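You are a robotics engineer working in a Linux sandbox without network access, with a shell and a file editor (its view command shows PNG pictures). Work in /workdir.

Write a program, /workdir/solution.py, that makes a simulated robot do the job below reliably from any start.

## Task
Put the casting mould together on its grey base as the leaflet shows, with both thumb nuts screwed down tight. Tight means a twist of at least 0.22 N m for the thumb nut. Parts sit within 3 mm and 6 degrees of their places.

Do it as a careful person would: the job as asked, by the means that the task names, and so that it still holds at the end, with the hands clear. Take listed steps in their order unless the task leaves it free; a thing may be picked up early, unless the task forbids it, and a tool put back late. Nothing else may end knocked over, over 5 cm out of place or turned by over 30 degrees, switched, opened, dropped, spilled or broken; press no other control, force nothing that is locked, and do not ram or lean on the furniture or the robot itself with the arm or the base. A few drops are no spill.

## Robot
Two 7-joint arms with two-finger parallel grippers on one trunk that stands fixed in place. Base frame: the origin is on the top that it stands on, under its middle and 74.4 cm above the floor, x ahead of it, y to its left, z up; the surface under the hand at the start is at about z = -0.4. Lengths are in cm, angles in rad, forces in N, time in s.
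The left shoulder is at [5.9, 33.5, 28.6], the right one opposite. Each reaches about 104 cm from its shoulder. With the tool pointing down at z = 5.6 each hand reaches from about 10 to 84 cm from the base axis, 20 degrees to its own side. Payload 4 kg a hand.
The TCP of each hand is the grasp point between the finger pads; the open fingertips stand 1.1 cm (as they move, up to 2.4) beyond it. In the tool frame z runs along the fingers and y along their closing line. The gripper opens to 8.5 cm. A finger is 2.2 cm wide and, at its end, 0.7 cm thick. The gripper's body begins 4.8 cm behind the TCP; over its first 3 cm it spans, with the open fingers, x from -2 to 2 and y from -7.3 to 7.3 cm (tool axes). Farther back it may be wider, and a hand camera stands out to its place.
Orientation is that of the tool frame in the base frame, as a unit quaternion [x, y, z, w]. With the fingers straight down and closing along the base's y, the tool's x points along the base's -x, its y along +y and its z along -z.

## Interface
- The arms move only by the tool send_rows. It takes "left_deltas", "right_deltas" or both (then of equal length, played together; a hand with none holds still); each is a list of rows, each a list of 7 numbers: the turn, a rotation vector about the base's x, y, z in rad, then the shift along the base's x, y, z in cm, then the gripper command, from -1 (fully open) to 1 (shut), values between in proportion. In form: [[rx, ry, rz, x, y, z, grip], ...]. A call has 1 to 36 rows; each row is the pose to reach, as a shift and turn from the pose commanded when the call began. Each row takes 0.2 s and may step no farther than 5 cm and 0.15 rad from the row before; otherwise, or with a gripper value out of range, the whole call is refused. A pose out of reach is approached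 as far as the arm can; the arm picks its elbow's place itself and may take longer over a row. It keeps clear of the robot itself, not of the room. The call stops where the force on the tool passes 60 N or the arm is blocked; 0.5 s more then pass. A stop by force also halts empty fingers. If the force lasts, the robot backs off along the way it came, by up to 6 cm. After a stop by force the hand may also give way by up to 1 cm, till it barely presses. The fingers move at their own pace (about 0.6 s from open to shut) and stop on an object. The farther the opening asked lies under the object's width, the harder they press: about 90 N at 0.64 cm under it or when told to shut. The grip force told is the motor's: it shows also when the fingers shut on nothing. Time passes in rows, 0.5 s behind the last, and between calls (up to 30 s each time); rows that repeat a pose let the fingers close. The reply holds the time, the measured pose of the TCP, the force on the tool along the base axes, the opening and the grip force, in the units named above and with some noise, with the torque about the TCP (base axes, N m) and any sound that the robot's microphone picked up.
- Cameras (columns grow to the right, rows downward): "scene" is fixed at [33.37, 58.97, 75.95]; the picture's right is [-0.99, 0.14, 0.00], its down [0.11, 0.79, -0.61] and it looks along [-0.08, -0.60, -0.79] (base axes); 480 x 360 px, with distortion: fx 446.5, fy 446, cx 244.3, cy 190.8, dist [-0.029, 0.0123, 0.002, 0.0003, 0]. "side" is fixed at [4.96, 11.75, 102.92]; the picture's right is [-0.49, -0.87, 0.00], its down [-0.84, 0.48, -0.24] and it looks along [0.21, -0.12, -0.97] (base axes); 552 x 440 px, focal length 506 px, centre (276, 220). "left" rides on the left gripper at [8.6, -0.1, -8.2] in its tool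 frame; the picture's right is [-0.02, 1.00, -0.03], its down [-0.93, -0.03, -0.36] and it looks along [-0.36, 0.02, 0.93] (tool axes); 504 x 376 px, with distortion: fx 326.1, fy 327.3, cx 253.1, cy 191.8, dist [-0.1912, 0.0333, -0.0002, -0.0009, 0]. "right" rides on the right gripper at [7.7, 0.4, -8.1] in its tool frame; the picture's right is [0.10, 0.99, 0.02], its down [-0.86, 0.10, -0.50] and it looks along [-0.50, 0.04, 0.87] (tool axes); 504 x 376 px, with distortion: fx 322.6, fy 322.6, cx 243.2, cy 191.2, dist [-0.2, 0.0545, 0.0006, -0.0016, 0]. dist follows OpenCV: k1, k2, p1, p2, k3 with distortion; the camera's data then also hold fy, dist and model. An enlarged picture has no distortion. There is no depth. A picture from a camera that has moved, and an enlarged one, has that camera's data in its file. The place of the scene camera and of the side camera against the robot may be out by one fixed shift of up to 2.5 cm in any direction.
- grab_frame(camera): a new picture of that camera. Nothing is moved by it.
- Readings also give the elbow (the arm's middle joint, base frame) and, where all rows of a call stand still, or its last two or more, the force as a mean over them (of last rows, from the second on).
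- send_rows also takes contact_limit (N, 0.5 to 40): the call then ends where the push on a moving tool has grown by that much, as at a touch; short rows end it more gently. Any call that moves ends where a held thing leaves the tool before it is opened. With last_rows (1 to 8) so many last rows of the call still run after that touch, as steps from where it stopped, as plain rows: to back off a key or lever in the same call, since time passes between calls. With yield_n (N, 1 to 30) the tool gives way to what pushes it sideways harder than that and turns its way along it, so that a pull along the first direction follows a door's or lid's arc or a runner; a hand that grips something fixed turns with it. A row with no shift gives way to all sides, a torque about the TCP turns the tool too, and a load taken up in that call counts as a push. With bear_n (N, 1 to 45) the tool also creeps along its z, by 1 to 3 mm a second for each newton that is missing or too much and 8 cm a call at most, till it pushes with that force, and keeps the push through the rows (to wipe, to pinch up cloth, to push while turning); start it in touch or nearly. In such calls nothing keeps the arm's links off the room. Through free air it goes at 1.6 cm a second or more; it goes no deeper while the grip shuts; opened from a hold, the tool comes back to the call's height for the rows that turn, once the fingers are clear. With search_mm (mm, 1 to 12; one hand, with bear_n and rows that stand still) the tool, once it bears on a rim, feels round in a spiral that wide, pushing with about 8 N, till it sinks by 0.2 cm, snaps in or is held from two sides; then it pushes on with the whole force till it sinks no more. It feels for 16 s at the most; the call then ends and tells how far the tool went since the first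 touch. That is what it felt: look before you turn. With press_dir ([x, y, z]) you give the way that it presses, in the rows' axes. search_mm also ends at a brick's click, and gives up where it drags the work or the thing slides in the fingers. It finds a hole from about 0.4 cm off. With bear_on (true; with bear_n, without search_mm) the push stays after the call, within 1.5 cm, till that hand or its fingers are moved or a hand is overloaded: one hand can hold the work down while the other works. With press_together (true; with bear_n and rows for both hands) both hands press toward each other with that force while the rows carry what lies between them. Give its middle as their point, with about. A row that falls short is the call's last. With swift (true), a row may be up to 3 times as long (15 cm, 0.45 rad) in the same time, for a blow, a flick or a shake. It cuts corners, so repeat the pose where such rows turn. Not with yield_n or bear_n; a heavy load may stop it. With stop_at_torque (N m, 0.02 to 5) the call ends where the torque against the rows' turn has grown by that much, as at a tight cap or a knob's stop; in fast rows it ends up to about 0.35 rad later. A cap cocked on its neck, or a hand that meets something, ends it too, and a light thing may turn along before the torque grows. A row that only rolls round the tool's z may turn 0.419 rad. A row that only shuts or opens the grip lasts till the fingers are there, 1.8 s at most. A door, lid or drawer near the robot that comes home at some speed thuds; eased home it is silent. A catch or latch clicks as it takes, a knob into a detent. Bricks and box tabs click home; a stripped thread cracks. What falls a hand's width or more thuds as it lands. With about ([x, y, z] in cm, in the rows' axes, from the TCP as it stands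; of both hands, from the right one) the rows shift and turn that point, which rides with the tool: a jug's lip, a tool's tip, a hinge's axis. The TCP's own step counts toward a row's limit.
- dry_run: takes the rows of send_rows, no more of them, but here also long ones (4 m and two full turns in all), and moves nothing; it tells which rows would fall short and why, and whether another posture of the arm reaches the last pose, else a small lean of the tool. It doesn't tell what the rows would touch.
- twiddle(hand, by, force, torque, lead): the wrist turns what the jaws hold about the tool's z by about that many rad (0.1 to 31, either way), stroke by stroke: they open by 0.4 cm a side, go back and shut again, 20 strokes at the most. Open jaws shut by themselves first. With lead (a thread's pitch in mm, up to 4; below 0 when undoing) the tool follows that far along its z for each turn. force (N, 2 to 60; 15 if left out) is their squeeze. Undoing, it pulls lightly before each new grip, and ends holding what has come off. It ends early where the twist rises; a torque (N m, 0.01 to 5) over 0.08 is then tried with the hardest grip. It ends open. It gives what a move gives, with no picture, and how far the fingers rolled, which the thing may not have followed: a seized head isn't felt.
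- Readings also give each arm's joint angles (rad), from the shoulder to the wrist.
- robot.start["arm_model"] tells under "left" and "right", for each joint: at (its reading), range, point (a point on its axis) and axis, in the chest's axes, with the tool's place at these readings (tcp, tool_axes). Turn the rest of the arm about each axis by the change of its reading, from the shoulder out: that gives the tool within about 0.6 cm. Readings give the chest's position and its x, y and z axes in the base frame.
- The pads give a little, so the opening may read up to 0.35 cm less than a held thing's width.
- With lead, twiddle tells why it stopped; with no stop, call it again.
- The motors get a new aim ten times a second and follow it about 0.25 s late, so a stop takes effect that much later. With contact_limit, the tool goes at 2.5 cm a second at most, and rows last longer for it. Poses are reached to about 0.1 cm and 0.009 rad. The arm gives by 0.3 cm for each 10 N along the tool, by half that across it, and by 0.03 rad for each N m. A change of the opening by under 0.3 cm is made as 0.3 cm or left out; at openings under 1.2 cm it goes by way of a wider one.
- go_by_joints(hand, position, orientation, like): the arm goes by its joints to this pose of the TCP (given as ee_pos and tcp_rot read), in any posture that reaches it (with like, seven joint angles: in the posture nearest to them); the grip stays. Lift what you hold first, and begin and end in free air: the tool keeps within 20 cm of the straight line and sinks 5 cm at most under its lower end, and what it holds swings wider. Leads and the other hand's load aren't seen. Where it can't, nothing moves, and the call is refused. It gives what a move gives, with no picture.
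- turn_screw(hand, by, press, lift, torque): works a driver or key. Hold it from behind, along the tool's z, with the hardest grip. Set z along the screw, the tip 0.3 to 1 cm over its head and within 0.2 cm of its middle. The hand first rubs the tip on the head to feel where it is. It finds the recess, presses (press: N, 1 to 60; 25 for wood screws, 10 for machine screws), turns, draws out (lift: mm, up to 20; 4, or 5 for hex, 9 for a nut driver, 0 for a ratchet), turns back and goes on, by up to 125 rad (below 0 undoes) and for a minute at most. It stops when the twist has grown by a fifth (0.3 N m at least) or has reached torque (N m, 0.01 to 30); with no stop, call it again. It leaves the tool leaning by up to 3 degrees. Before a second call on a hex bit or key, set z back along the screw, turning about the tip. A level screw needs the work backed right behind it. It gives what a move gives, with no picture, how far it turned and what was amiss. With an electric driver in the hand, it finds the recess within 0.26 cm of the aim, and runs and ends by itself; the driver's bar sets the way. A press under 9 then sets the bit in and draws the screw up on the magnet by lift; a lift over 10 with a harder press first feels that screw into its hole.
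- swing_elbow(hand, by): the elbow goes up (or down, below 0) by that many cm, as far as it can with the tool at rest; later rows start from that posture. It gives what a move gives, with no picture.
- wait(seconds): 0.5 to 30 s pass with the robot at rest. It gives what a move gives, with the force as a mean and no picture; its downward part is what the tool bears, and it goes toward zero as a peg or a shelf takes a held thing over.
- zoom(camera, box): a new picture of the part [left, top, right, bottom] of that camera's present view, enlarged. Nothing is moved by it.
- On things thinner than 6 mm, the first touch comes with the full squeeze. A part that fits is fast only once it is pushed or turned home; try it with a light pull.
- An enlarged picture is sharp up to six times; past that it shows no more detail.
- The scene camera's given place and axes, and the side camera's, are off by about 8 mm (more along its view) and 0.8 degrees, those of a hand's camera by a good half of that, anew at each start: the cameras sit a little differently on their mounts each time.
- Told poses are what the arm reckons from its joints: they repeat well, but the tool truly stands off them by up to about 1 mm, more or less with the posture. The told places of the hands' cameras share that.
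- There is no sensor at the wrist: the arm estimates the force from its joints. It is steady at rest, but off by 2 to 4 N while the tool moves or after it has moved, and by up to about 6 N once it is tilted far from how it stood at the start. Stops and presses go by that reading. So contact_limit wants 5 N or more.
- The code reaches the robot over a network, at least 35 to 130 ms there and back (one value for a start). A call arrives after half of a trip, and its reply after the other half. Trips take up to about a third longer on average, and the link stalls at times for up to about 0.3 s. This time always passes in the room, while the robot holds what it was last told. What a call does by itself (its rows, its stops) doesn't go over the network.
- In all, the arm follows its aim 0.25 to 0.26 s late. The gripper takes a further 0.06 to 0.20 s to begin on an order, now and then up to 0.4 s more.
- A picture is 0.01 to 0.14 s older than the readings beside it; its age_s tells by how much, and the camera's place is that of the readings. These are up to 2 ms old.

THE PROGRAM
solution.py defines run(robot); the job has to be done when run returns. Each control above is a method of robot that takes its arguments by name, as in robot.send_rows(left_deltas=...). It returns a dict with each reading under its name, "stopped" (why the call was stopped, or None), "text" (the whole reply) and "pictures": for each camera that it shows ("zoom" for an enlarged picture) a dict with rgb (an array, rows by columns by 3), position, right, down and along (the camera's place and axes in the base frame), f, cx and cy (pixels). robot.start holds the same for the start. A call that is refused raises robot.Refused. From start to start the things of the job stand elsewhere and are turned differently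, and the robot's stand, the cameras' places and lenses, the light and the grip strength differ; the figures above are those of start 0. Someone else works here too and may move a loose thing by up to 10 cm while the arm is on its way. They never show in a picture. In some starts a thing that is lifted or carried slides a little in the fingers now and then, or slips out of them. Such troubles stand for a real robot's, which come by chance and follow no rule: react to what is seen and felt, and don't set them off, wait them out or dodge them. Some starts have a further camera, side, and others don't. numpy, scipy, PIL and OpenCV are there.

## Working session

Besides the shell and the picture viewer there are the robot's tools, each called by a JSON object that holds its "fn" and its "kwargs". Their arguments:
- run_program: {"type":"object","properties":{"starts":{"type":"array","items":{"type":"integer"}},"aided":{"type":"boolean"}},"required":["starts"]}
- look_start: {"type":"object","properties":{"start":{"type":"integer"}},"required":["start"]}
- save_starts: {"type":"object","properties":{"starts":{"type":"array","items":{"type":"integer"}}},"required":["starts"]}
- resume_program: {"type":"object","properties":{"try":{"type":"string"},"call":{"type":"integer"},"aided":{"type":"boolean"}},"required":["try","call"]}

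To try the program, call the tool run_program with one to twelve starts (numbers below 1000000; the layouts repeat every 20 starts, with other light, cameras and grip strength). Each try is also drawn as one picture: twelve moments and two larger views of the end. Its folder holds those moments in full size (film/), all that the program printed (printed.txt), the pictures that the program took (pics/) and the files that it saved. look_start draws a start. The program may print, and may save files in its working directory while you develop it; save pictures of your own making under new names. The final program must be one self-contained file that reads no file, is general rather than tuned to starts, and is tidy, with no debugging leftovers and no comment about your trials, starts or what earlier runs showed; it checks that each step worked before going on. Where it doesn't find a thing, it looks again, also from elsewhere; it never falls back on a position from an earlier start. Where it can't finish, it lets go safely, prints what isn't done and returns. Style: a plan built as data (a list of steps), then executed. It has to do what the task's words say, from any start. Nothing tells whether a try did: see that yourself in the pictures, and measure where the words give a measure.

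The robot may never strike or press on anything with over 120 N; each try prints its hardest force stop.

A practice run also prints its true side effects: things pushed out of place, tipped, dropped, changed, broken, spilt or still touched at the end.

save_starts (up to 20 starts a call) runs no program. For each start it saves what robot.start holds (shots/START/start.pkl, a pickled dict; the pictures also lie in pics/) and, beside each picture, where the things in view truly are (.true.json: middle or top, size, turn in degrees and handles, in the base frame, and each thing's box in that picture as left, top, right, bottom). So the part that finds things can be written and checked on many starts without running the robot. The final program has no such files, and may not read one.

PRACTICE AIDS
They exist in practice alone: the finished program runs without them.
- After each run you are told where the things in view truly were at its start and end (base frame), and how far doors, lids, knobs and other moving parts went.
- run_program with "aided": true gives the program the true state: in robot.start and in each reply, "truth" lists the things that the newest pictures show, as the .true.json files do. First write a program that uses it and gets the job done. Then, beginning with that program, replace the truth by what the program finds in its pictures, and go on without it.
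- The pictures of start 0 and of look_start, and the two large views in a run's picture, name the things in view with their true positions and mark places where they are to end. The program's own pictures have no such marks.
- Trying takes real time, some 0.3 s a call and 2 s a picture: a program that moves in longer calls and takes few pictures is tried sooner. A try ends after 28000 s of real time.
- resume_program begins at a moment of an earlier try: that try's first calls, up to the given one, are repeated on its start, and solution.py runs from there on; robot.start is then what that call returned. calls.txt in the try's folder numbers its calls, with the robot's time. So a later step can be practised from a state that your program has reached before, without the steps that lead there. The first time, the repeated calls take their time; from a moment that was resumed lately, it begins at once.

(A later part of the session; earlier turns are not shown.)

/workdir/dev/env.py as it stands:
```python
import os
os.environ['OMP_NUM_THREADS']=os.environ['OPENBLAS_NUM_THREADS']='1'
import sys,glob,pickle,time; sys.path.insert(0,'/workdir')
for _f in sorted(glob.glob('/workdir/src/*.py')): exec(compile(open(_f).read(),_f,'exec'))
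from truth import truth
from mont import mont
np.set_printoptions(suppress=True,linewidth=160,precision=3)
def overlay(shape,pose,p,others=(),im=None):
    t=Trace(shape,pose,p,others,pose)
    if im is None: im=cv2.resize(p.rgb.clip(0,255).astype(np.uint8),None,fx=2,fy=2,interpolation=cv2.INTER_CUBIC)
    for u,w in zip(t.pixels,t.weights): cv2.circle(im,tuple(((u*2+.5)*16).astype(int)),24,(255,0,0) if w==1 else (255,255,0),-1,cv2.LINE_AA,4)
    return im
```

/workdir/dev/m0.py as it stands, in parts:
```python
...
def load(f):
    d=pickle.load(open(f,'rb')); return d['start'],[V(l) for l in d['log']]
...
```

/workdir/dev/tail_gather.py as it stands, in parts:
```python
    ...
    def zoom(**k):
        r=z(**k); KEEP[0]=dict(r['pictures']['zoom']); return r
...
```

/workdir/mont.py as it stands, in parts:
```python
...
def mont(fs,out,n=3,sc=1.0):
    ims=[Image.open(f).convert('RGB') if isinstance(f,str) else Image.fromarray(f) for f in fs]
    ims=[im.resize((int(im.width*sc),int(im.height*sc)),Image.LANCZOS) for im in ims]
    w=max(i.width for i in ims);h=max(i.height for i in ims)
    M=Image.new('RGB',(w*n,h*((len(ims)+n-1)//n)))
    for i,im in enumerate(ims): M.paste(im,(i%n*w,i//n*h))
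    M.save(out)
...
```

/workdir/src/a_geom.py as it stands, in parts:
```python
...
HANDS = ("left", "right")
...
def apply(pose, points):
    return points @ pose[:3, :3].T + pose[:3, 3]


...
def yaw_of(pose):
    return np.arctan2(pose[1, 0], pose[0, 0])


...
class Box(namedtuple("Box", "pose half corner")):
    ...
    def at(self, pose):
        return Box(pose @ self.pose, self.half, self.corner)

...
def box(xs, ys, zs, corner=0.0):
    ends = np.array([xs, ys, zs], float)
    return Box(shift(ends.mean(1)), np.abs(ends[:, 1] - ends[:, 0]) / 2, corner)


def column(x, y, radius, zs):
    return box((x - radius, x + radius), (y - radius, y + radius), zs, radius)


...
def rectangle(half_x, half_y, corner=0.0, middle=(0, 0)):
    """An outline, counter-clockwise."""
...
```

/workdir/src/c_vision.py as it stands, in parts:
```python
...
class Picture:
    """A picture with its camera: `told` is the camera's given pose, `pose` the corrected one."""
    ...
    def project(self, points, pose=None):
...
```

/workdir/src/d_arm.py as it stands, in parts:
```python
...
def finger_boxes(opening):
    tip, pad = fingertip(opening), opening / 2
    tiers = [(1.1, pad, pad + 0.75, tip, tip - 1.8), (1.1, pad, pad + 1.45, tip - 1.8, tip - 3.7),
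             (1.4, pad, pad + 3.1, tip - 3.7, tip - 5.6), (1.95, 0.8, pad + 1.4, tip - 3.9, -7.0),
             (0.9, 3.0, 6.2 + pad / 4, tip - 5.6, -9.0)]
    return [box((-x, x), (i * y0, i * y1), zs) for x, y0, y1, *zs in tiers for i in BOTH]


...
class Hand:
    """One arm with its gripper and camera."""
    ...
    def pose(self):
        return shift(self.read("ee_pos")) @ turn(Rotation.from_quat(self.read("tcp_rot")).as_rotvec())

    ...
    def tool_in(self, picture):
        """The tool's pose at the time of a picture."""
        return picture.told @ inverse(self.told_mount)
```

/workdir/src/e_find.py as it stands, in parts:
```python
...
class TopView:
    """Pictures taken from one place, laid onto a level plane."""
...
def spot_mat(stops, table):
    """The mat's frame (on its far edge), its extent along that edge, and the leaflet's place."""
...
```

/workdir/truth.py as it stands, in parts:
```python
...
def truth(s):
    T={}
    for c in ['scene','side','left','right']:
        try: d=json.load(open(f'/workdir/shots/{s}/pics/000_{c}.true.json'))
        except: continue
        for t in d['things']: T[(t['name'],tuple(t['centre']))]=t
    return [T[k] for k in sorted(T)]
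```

View /workdir/start0/pics/000_scene.png

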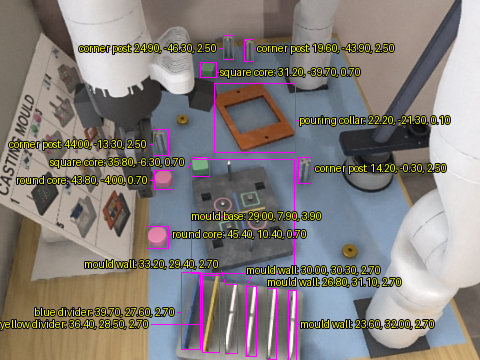

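```bash
cd /workdir && cat lay.py truth.py mont.py dev/t.py; ls v | head -60; ls runs; python3 -c "
from truth import truth
for t in truth(0): print(t)
"
```

```text
from truth import *
import sys,os
for s in map(int,sys.argv[1:]):
    T=truth(s); g=lambda n:[t for t in T if t['name']==n]
    b=g('mould base')[0]; c=g('pouring collar')[0]
    f=lambda L:' '.join('(%d,%d)'%tuple(t['centre'][:2]) for t in L)
    print(s,'k=%.3f'%(b['size'][0]/21.3),'z',b['foot_top_z'][0],'B',f([b]),int(b['yaw']),'C',f([c]),int(c['yaw']),'W',f(g('mould wall')[:1]),f(g('blue divider')),int(g('mould wall')[0]['yaw']),'P',f(g('corner post')),'R',f(g('round core')),'S',f(g('square core')),set(t['tilt'] for t in T),os.path.exists(f'shots/{s}/pics/000_side.png'))
import json
def truth(s):
    T={}
    for c in ['scene','side','left','right']:
        try: d=json.load(open(f'/workdir/shots/{s}/pics/000_{c}.true.json'))
        except: continue
        for t in d['things']: T[(t['name'],tuple(t['centre']))]=t
    return [T[k] for k in sorted(T)]
import sys
from PIL import Image
def mont(fs,out,n=3,sc=1.0):
    ims=[Image.open(f).convert('RGB') if isinstance(f,str) else Image.fromarray(f) for f in fs]
    ims=[im.resize((int(im.width*sc),int(im.height*sc)),Image.LANCZOS) for im in ims]
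    w=max(i.width for i in ims);h=max(i.height for i in ims)
    M=Image.new('RGB',(w*n,h*((len(ims)+n-1)//n)))
    for i,im in enumerate(ims): M.paste(im,(i%n*w,i//n*h))
    M.save(out)
if __name__=='__main__':
    mont(sys.argv[4:],sys.argv[1],int(sys.argv[2]),float(sys.argv[3]))
from env import *
CAL={};HS={}
for s in (0,3,7,10,11,15):
    D=pickle.load(open(f'/workdir/runs/007_start{s}/data.pkl','rb')); b=[t for t in truth(s) if t['name']=='mould base'][0]
    sc=b['size'][0]/18.5*1.02; S=Shape(*base_model(),sc); P=shift(*b['centre'][:2],1.8)@turn(np.radians(b['yaw']+2)*Z); SI=[]; sup=[]; t=time.time(); W={}
    for h,tag,L in D:
        if tag!='cal': continue
        p=Picture(L[0]); f=fit(S,P,[p],[1,1,1.5,.02,.02,.06]); f=closely(S,f.pose,[p],[1,1,1,.1,.1,.1]); sup.append(f.support); SI.append((h,p.told,inverse(p.pose)@f.pose))
        g=apply(f.pose,np.c_[circle(6.2*sc),np.zeros(48)]); W.setdefault(h,[]).append(np.median(lookup(p.rgb,p.project(g[p.shows(g)])[None])[0],0))
    B,k,C=calibrate(SI,sc); W={h:np.median(W[h],0) for h in W}; CAL[s]=B,k,C,W
    E=np.array([difference(B,t_@C[h]@shift(x[:3,3]*(k/sc-1))@x) for h,t_,x in SI])
    print(s,'sup',min(sup).round(2),'k',k.round(4),round(b['size'][0]/18.52,4),'B',B[:3,3],'table',(B[2,3]-1.8*k).round(2),b['centre'][:2],b['foot_top_z'][0],'max',np.abs(E).max(0),round(time.time()-t,1),W)
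    for h,tag,L in D:
        if tag!='survey': continue
        for d in L:
            p=Picture(d,C[h],W[h].mean()/W[h])
            for t in truth(s)+[dict(name='mat',centre=[x,y],yaw=0,foot_top_z=[0,0]) for x,y in((-2,20),(10,0),(40,-20))]:
                q=apply(shift(*t['centre'][:2],t['foot_top_z'][1])@turn(np.radians(t['yaw'])*Z),np.array([[{'pouring collar':7.3,'mould wall':2,'blue divider':2,'yellow divider':2,'mould base':7}.get(t['name'],0),0,0]]))
                if p.shows(q)[0]:
                    c=lookup(p.rgb,p.project(q)[None]); v=cv2.cvtColor(c,cv2.COLOR_RGB2HSV)[0,0]; v[2]/=W[h].mean(); HS.setdefault(t['name'],[]).append(v)
for n in HS: print(n,*np.percentile(HS[n],[3,10,50,90,97],axis=0).T.round(2))
pickle.dump(CAL,open('cal2.pkl','wb'))
a.png
m_scene.png
m_side.png
002_start0
004_start0
005_start0
005_start4
006_start0
006_start4
007_start0
007_start10
007_start11
007_start15
007_start3
007_start7
{'name': 'blue divider', 'centre': [39.7, 27.6, 2.7], 'size': [13.0, 0.5, 4.6], 'yaw': 75.0, 'tilt': 0, 'foot_top_z': [0.4, 5.0]}
{'name': 'corner post', 'centre': [14.2, -0.3, 2.5], 'size': [1.9, 1.9, 5.7], 'yaw': 147.0, 'tilt': 0, 'foot_top_z': [-0.4, 5.4]}
{'name': 'corner post', 'centre': [19.6, -43.9, 2.5], 'size': [1.9, 1.9, 5.7], 'yaw': 98.0, 'tilt': 0, 'foot_top_z': [-0.4, 5.4]}
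{'name': 'corner post', 'centre': [24.9, -46.3, 2.5], 'size': [1.9, 1.9, 5.7], 'yaw': 35.0, 'tilt': 0, 'foot_top_z': [-0.4, 5.4]}
{'name': 'corner post', 'centre': [44.0, -13.3, 2.5], 'size': [1.9, 1.9, 5.7], 'yaw': 122.0, 'tilt': 0, 'foot_top_z': [-0.4, 5.4], 'box': [225, 75, 248, 106]}
{'name': 'mould base', 'centre': [29.0, 7.9, 3.9], 'size': [21.3, 15.8, 8.4], 'yaw': -84.0, 'tilt': 0, 'foot_top_z': [-0.4, 8.1], 'box': [336, -22, 510, 64]}
{'name': 'mould wall', 'centre': [23.6, 32.0, 2.7], 'size': [10.3, 0.5, 4.6], 'yaw': 75.0, 'tilt': 0, 'foot_top_z': [0.4, 5.0]}
{'name': 'mould wall', 'centre': [26.8, 31.1, 2.7], 'size': [10.3, 0.5, 4.6], 'yaw': 75.0, 'tilt': 0, 'foot_top_z': [0.4, 5.0]}
{'name': 'mould wall', 'centre': [30.0, 30.3, 2.7], 'size': [10.3, 0.5, 4.6], 'yaw': 75.0, 'tilt': 0, 'foot_top_z': [0.4, 5.0]}
{'name': 'mould wall', 'centre': [33.2, 29.4, 2.7], 'size': [10.3, 0.5, 4.6], 'yaw': 75.0, 'tilt': 0, 'foot_top_z': [0.4, 5.0]}
{'name': 'pouring collar', 'centre': [22.2, -21.3, 0.1], 'size': [20.0, 13.5, 0.9], 'yaw': -76.0, 'tilt': 0, 'foot_top_z': [-0.4, 0.6]}
{'name': 'round core', 'centre': [43.8, -4.0, 0.7], 'size': [3.7, 3.7, 2.0], 'yaw': 135.0, 'tilt': 0, 'foot_top_z': [-0.4, 1.7], 'box': [299, 77, 333, 111]}
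{'name': 'round core', 'centre': [45.4, 10.4, 0.7], 'size': [3.7, 3.7, 2.0], 'yaw': 158.0, 'tilt': 0, 'foot_top_z': [-0.4, 1.7], 'box': [402, 106, 436, 139]}
{'name': 'square core', 'centre': [31.2, -39.7, 0.7], 'size': [3.3, 3.3, 2.0], 'yaw': -107.0, 'tilt': 0, 'foot_top_z': [-0.4, 1.7]}
{'name': 'square core', 'centre': [35.8, -6.3, 0.7], 'size': [3.3, 3.3, 2.0], 'yaw': 2.0, 'tilt': 0, 'foot_top_z': [-0.4, 1.7], 'box': [289, 5, 327, 40]}
{'name': 'yellow divider', 'centre': [36.4, 28.5, 2.7], 'size': [13.0, 0.5, 4.6], 'yaw': 75.0, 'tilt': 0, 'foot_top_z': [0.4, 5.0]}
```

```bash
cd /workdir && python3 lay.py $(seq 0 19) | sed 's/{0}//'; ls runs/005_start0 runs/005_start0/pics runs/004_start0/pics | head -80
```

```text
0 k=1.000 z -0.4 B (29,7) -84 C (22,-21) -76 W (23,32) (39,27) 75 P (14,0) (19,-43) (24,-46) (44,-13) R (43,-4) (45,10) S (31,-39) (35,-6)  True
1 k=1.070 z -0.7 B (26,18) -80 C (19,-10) -77 W (16,40) (30,42) 99 P (12,-24) (32,-24) (47,-16) (51,-14) R (38,29) (42,0) S (1,19) (37,-7)  True
2 k=1.042 z -0.9 B (29,8) -82 C (24,-20) -89 W (19,32) (37,32) 90 P (13,-11) (27,-40) (34,-25) (37,-17) R (1,-12) (35,-12) S (41,20) (41,10)  True
3 k=1.127 z -0.8 B (26,20) -84 C (29,-6) -80 W (17,42) (35,46) 104 P (13,-13) (38,8) (40,0) (47,2) R (40,30) (42,23) S (10,15) (41,-9)  True
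4 k=1.150 z -0.5 B (26,7) -85 C (29,-19) -79 W (17,29) (36,31) 96 P (15,-9) (35,-34) (44,-10) (48,-27) R (6,8) (44,-18) S (40,12) (40,5)  True
5 k=1.160 z -0.2 B (22,14) -92 C (19,-13) -87 W (19,39) (38,37) 85 P (2,9) (21,-32) (34,-22) (34,8) R (37,17) (38,4) S (4,-23) (37,-3)  True
6 k=1.052 z 0.0 B (27,15) -83 C (20,-9) 11 W (18,43) (32,40) 81 P (15,14) (19,-35) (34,-33) (42,-23) R (39,22) (42,16) S (36,-3) (45,-16)  True
7 k=1.122 z -0.7 B (31,5) -85 C (30,-20) -88 W (21,30) (35,31) 95 P (5,-24) (46,-20) (47,-7) (47,-36) R (15,-1) (45,13) S (43,-13) (44,-31)  True
8 k=1.164 z -0.7 B (28,5) -92 C (29,-20) -87 W (22,29) (37,30) 95 P (5,-21) (33,-46) (45,-7) (47,-29) R (10,-2) (41,-16) S (44,12) (44,0)  True
9 k=1.028 z -0.1 B (22,12) -82 C (23,-15) -89 W (18,35) (32,35) 90 P (8,13) (11,-26) (39,-31) (42,-17) R (37,-8) (40,0) S (35,20) (35,12)  True
10 k=1.042 z -0.2 B (15,19) 6 C (28,-10) -89 W (18,37) (35,40) 100 P (14,-34) (35,-35) (39,-21) (41,1) R (13,-8) (33,27) S (32,-27) (38,16)  True
11 k=1.005 z -0.5 B (30,11) 90 C (21,-18) 4 W (18,37) (31,37) 89 P (25,-35) (34,-11) (36,-26) (43,-29) R (17,9) (43,15) S (9,25) (45,-2)  True
12 k=1.099 z -0.4 B (25,11) -88 C (20,-14) -102 W (14,33) (29,34) 91 P (7,4) (29,-33) (35,-10) (42,-25) R (38,-4) (40,19) S (7,-19) (40,37)  True
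13 k=1.094 z -0.2 B (25,13) -86 C (24,-14) -83 W (14,36) (29,37) 93 P (33,-28) (36,-2) (45,-6) (46,-15) R (8,15) (37,16) S (40,7) (42,-24)  True
14 k=1.099 z -0.3 B (26,11) -78 C (28,-16) -79 W (15,35) (30,36) 96 P (3,13) (12,-4) (37,-33) (40,-37) R (36,23) (40,-13) S (12,4) (41,43)  True
15 k=1.094 z -0.8 B (23,12) -90 C (21,-12) -94 W (15,37) (33,37) 91 P (1,-17) (11,-2) (25,-36) (32,-18) R (21,-28) (38,-26) S (3,15) (36,3)  True
16 k=1.094 z -0.4 B (28,17) -92 C (28,-8) -88 W (18,40) (36,38) 84 P (6,-16) (13,-7) (15,-27) (47,-14) R (7,14) (43,9) S (7,-10) (40,-6)  True
17 k=1.052 z 0.0 B (24,10) -6 C (26,-12) -96 W (18,35) (32,32) 79 P (2,8) (13,-21) (27,-32) (38,-7) R (39,-2) (45,17) S (33,-29) (40,10)  True
18 k=1.103 z -0.9 B (26,7) -90 C (26,-20) -73 W (16,29) (35,31) 95 P (12,-2) (13,-9) (16,-29) (41,-8) R (16,-43) (38,-12) S (43,-42) (45,-16)  True
19 k=1.070 z -0.6 B (23,8) 78 C (19,-17) -101 W (27,33) (41,31) 80 P (17,-31) (35,-1) (36,-27) (41,-34) R (42,18) (47,5) S (35,6) (42,-1)  True
runs/004_start0/pics:
000_left.json
000_left.png
000_right.json
000_right.png
000_scene.json
000_scene.png
000_side.json
000_side.png
002_left.json
002_left.png
003_zoom.json
003_zoom.png
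004_zoom.json
004_zoom.png
005_zoom.json
005_zoom.png
008_zoom.json
008_zoom.png
010_zoom.json
010_zoom.png
012_zoom.json
012_zoom.png
015_zoom.json
015_zoom.png
017_zoom.json
017_zoom.png
021_right.json
021_right.png
022_zoom.json
022_zoom.png
024_zoom.json
024_zoom.png

runs/005_start0:
calls.txt
film
film.png
pics
printed.txt
solution.py

runs/005_start0/pics:
000_left.json
000_left.png
000_right.json
000_right.png
000_scene.json
000_scene.png
000_side.json
000_side.png
004_zoom.json
004_zoom.png
```

View /workdir/v/m_scene.png

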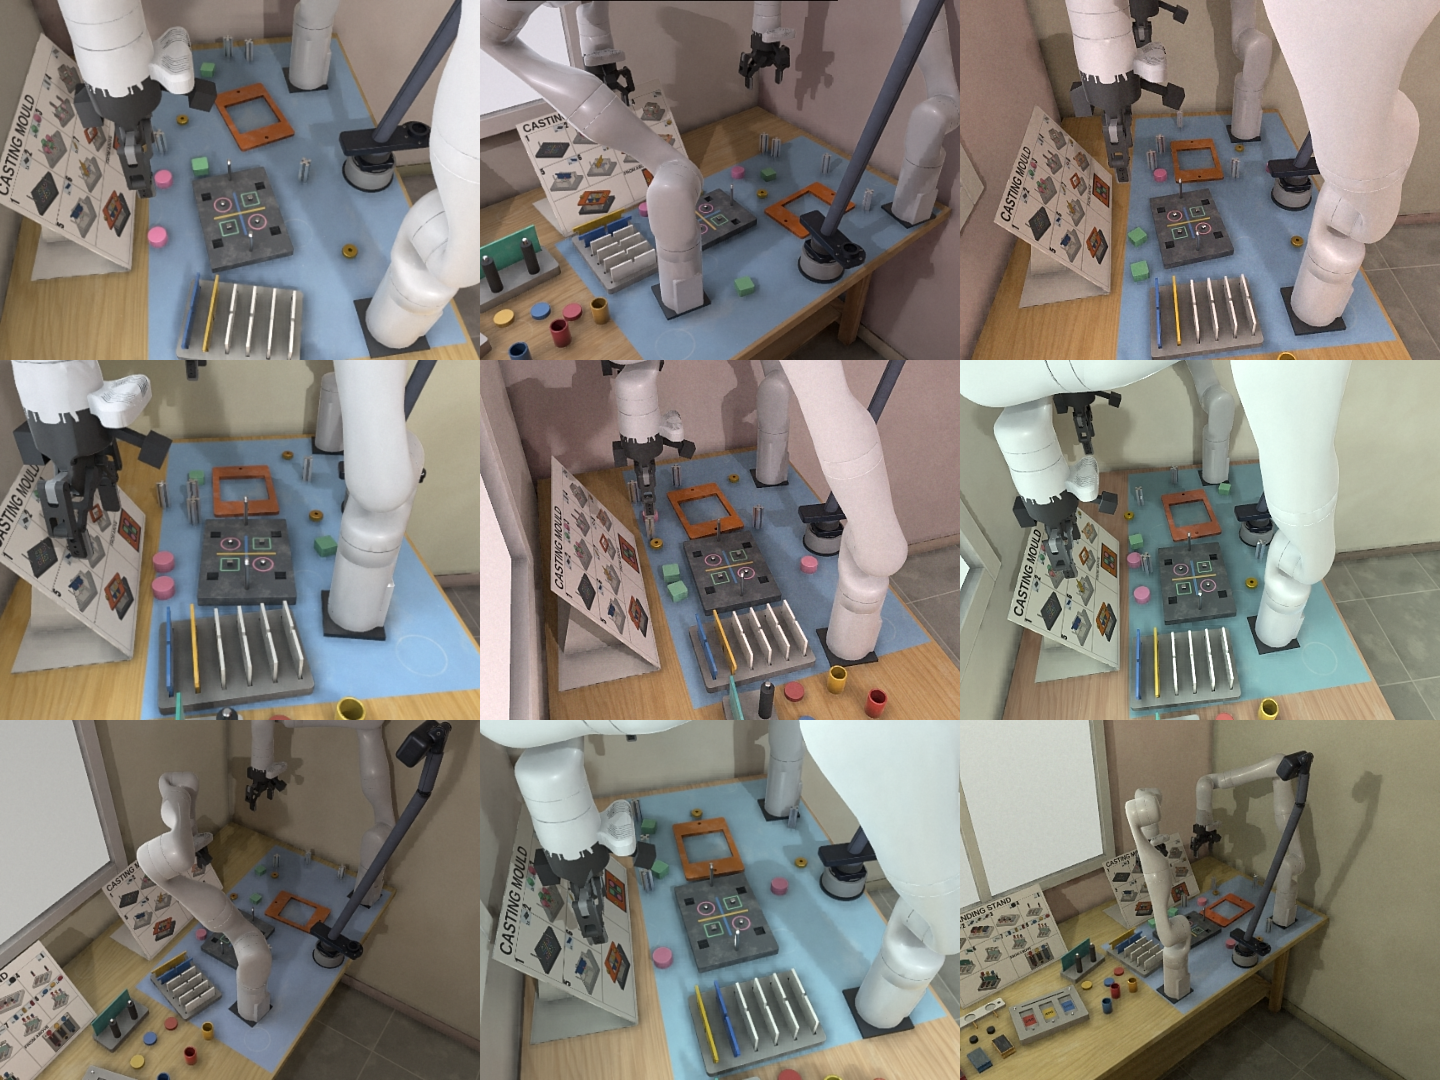

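```bash
cd /workdir && python3 mont.py v/a.png 4 0.5 runs/004_start0/pics/*zoom.png; ls runs/002_start0/pics; python3 -c "
from PIL import Image
import glob
for f in sorted(glob.glob('runs/00[24]_start0/pics/*zoom.png')): print(f, Image.open(f).size)"
```

```text
000_left.json
000_left.png
000_right.json
000_right.png
000_scene.json
000_scene.png
000_side.json
000_side.png
001_zoom.json
001_zoom.png
002_zoom.json
002_zoom.png
006_zoom.json
006_zoom.png
007_zoom.json
007_zoom.png
008_zoom.json
008_zoom.png
009_zoom.json
009_zoom.png
010_zoom.json
010_zoom.png
011_zoom.json
011_zoom.png
012_zoom.json
012_zoom.png
runs/002_start0/pics/001_zoom.png (504, 376)
runs/002_start0/pics/002_zoom.png (504, 376)
runs/002_start0/pics/006_zoom.png (552, 440)
runs/002_start0/pics/007_zoom.png (552, 440)
runs/002_start0/pics/008_zoom.png (552, 440)
runs/002_start0/pics/009_zoom.png (552, 440)
runs/002_start0/pics/010_zoom.png (552, 440)
runs/002_start0/pics/011_zoom.png (552, 440)
runs/002_start0/pics/012_zoom.png (552, 440)
runs/004_start0/pics/003_zoom.png (504, 376)
runs/004_start0/pics/004_zoom.png (504, 376)
runs/004_start0/pics/005_zoom.png (504, 376)
runs/004_start0/pics/008_zoom.png (504, 376)
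runs/004_start0/pics/010_zoom.png (504, 376)
runs/004_start0/pics/012_zoom.png (504, 376)
runs/004_start0/pics/015_zoom.png (504, 376)
runs/004_start0/pics/017_zoom.png (504, 376)
runs/004_start0/pics/022_zoom.png (504, 376)
runs/004_start0/pics/024_zoom.png (504, 376)
```

View /workdir/v/a.png

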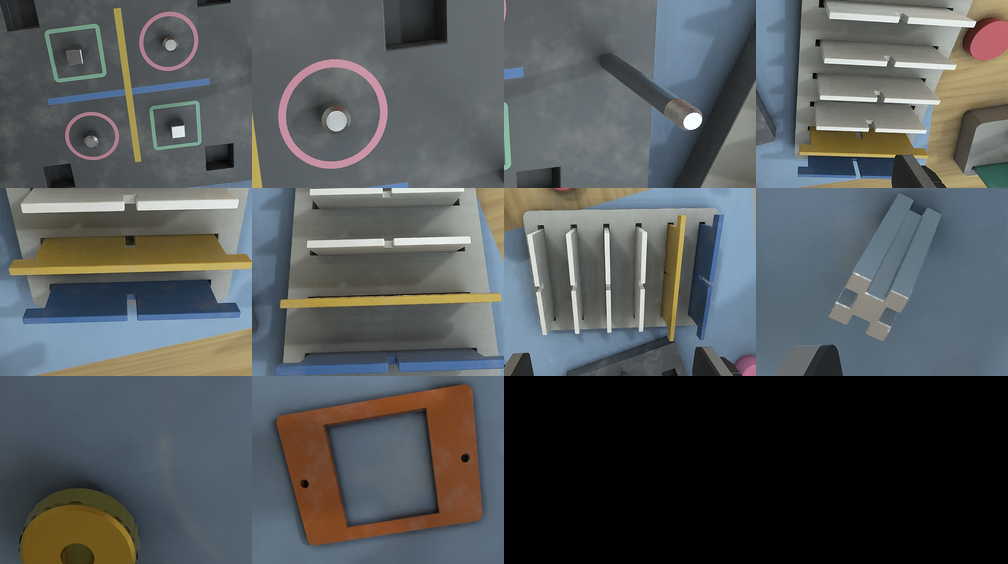

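```bash
cd /workdir && python3 mont.py v/a.png 3 0.8 runs/002_start0/pics/00[126]_zoom.png runs/002_start0/pics/00[789]_zoom.png; python3 mont.py v/b.png 2 1 runs/004_start0/pics/022_zoom.png runs/004_start0/pics/005_zoom.png
```

```text
(no output)
```

View /workdir/v/a.png

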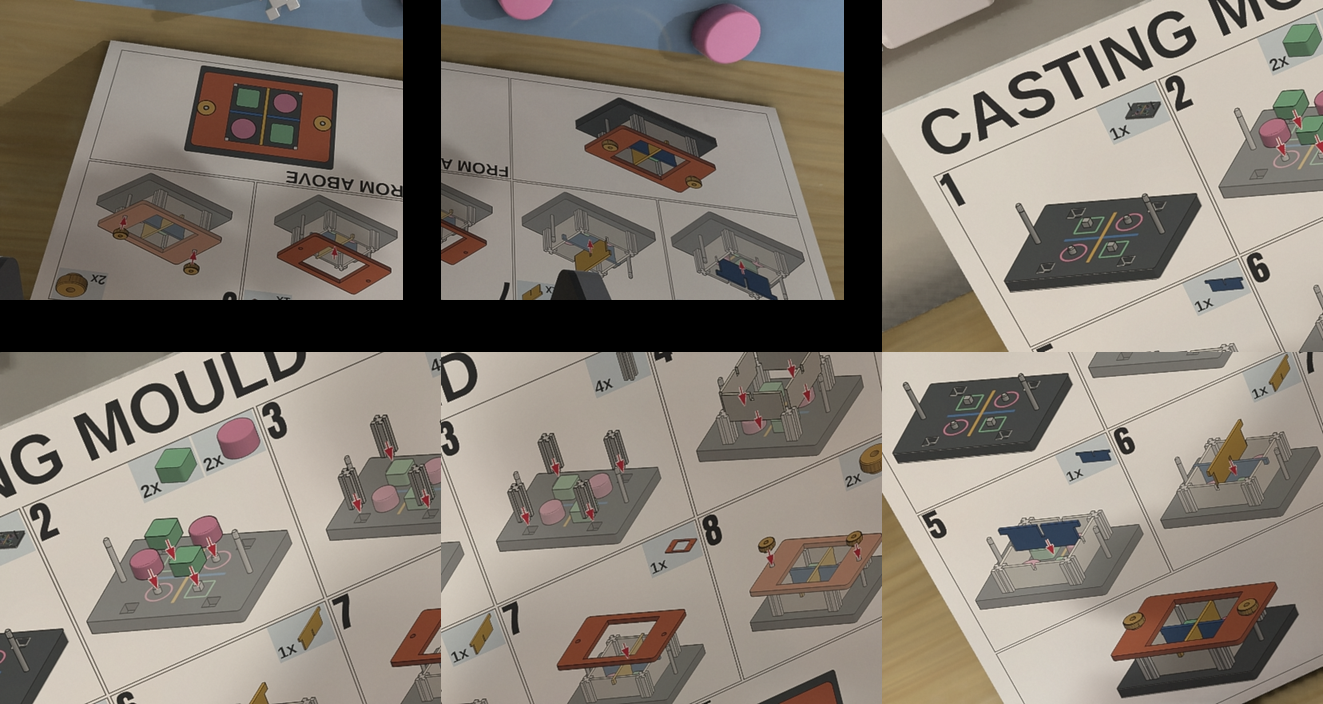

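View /workdir/v/b.png

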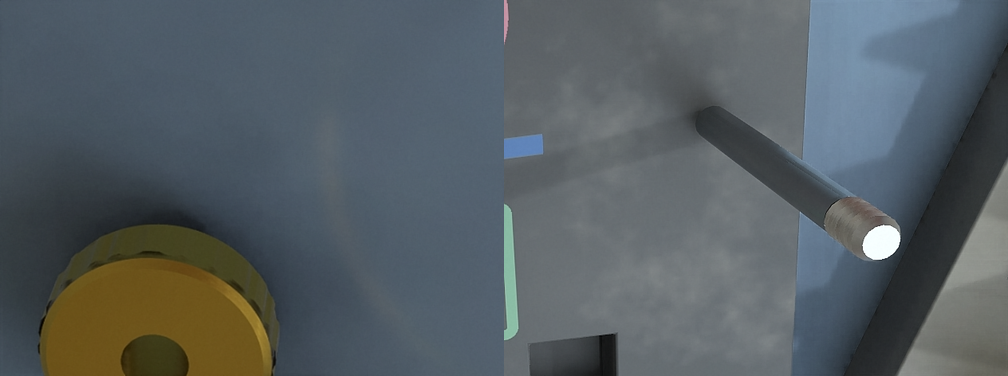

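```bash
cd /workdir && for s in 3 10 11; do grep -n -i "go_by" runs/007_start$s/calls.txt | sed -n 10,13p | cut -c1-330; cat runs/007_start$s/printed.txt | tail -3; done; python3 - <<'E'
import pickle
s=pickle.load(open('shots/0/start.pkl','rb'))
print(s['arm_model']['left']['range'], s['arm_model']['right']['range'])
E
cd dev; timeout 300 python3 - <<'E'
from env import *
CAL=pickle.load(open('cal2.pkl','rb'))
ims=[]
for s in (0,3,7,10,11,15):
    D=pickle.load(open(f'/workdir/runs/007_start{s}/data.pkl','rb')); B,k,C,W=CAL[s]; table=B[2,3]-1.8*k
    class R: start=pickle.load(open(f'/workdir/shots/{s}/start.pkl','rb'))
    H={h:Hand(R,h,R.start) for h in HANDS}
    def mk(d,h,cal=True):
        p=Picture(d,C[h],90/W[h]) if cal else Picture(d); p.fingers=[b.at(H[h].tool_in(p)) for b in finger_boxes(8.5)]; return p
    stops=[[mk(d,h) for d in L] for h,tag,L in D if tag=='survey']
    fr,e,l=spot_mat(stops,table); print('mat',fr[:2,3],round(np.degrees(yaw_of(fr)),1),np.array(e),np.array(l))
    V=[TopView(st,table,.25,np.array([(-18,-66),(74,74.)])) for st in stops]
    d=np.array([np.where(v.seen,np.linalg.norm(v.points[...,:2]-st[0].eye[:2],axis=2),1e9) for v,st in zip(V,stops)]).argmin(0)
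    im=np.choose(d[...,None],[v.rgb for v in V]).clip(0,255).astype(np.uint8)
    ims.append(np.ascontiguousarray(im.transpose(1,0,2)[::-1,::-1]))
mont(ims,'../v/a.png',3,1)
E
```

```text
27:27 42.9 s go_by_joints
42:42 58.5 s go_by_joints
43:43 61.2 s go_by_joints
48:48 65.5 s go_by_joints
27:27 32.9 s go_by_joints
42:42 49.6 s go_by_joints
43:43 52.5 s go_by_joints
48:48 56.1 s go_by_joints
27:27 32.5 s go_by_joints
42:42 48.0 s go_by_joints
43:43 50.0 s go_by_joints
48:48 53.3 s go_by_joints
[[-3.05433, 3.05433], [-2.19911, 2.19911], [-3.05433, 3.05433], [0.03491, 2.53073], [-3.05433, 3.05433], [-2.04204, 2.04204], [-3.05433, 3.05433]] [[-3.05433, 3.05433], [-2.19911, 2.19911], [-3.05433, 3.05433], [0.03491, 2.53073], [-3.05433, 3.05433], [-2.04204, 2.04204], [-3.05433, 3.05433]]
mat [47.5  0. ] 0.0 [-49.5  37.5] [  3.5 -28.5  49.5]
mat [46.468  8.937] 10.9 [-40.465  46.249] [ 3.079 -6.217 58.588]
mat [48.52   2.915] 3.4 [-49.965  36.954] [  4.426 -19.438  41.959]
mat [44.521  3.793] 4.9 [-43.049  43.82 ] [ 2.376 -6.946 63.306]
mat [44.5  0. ] 0.0 [-43.5  43.5] [  6.  -18.5  56. ]
mat [40.281 -1.209] -1.7 [-41.343  45.737] [ 1.829  0.783 64.421]
```

View /workdir/v/a.png

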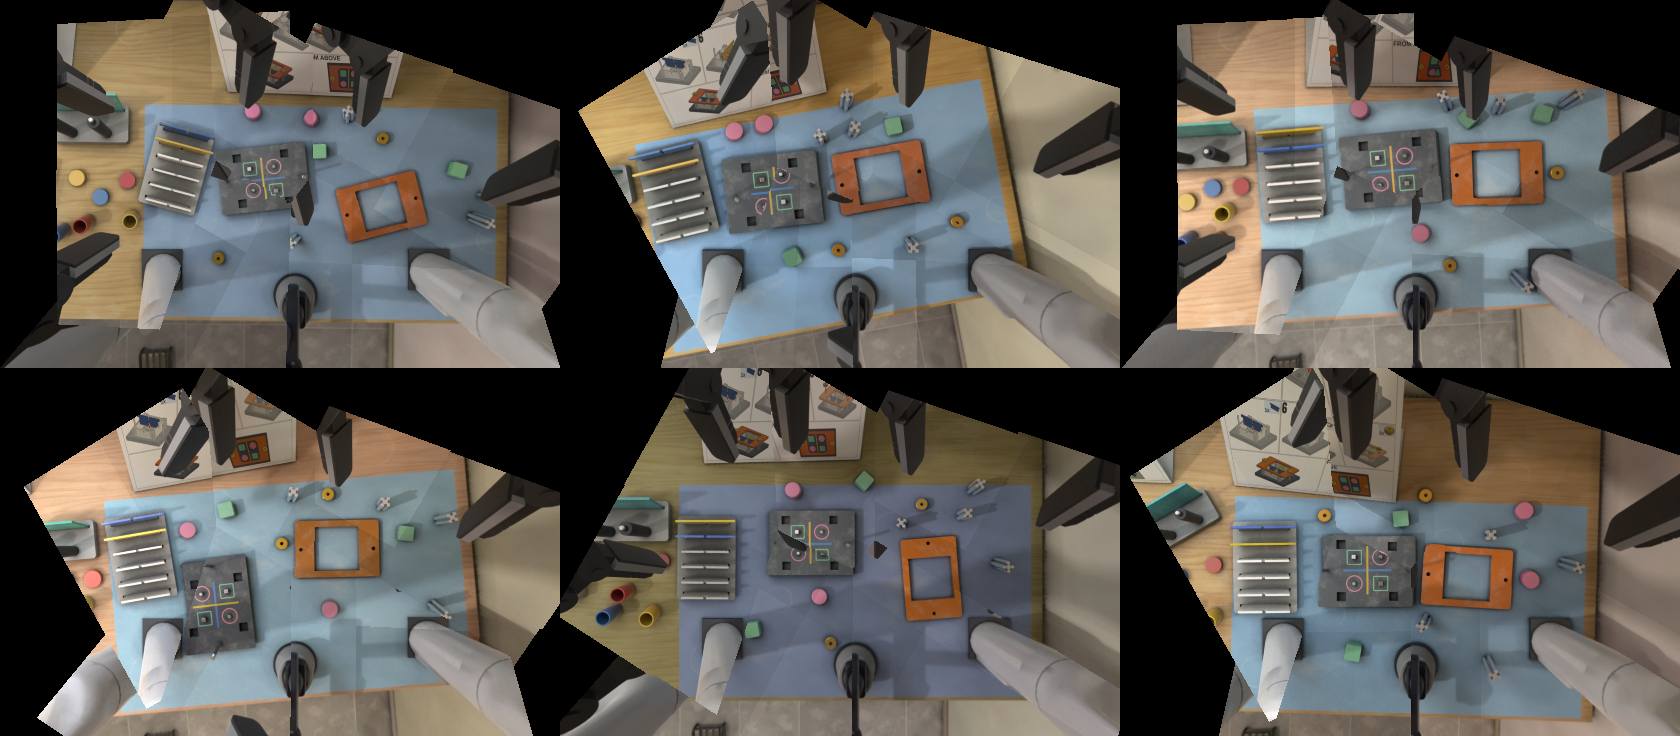

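```bash
cd /workdir/dev && cat >> env.py <<'E'
def wire(im,p,b,col=(255,0,0),k=2):
    o=rectangle(b.half[0],b.half[1],b.corner); o=np.r_[o,o[:1]]
    L=[apply(b.pose,np.c_[o,np.full(len(o),z)]) for z in (-b.half[2],b.half[2])]
    segs=[(l[i],l[i+1]) for l in L for i in range(len(o)-1)]+[(L[0][i],L[1][i]) for i in range(0,len(o),1 if not b.corner else 3)]
    for a,c in segs:
        P=np.linspace(a,c,12); P=P[((P-p.eye)@p.pose[:3,2])>2]
        if len(P)>1: cv2.polylines(im,[np.clip(p.project(P)*k+.5*(k-1),-9999,9999).astype(np.int32)],False,col,1,cv2.LINE_AA)
    return im
def load7(s):
    CAL=pickle.load(open('/workdir/dev/cal2.pkl','rb'))
    D=pickle.load(open(f'/workdir/runs/007_start{s}/data.pkl','rb')); B,k,C,W=CAL[s]
    class R: start=pickle.load(open(f'/workdir/shots/{s}/start.pkl','rb'))
    H={h:Hand(R,h,R.start) for h in HANDS}
    def mk(d,h):
        p=Picture(d,C[h],90/W[h]); p.fingers=[b.at(H[h].tool_in(p)) for b in finger_boxes(8.5)]; return p
    return B,k,H,[[mk(d,h) for d in L] for h,tag,L in D if tag=='survey'],R.start
E
python3 - <<'E'
from env import *
ims=[]
S=[column(0,0,5.6,(-1,5)),column(0,0,4,(5,10)),box((-9,5),(-2.8,2.8),(9,12))]
for y in (33,-33): S+=[column(6,y,4.7,(-1,34)),box((.7,11.3),(y-5.3,y+5.3),(-1,.5))]
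for s in (0,11):
    B,k,H,stops,st=load7(s); print(H['left'].chain.points[0],H['right'].chain.points[0])
    for stop in (stops[1],stops[4]):
        p=max(stop,key=lambda p:-np.linalg.norm(p.project(np.array([0,0,6.]))-p.size/2))
        im=p.rgb.clip(0,255).astype(np.uint8)
        for b in S: wire(im,p,b,k=1)
        ims.append(im)
for s in (0,1,7,4):
    st=pickle.load(open(f'/workdir/shots/{s}/start.pkl','rb')); p=Picture(st['pictures']['scene']); im=p.rgb.astype(np.uint8)
    for b in S: wire(im,p,b,k=1)
    ims.append(im)
mont(ims,'../v/a.png',4,.9)
E
```

```text
[ 6.   33.   15.76] [  6.   -33.    15.76]
[ 6.   32.99 15.76] [  6.   -33.01  15.76]
```

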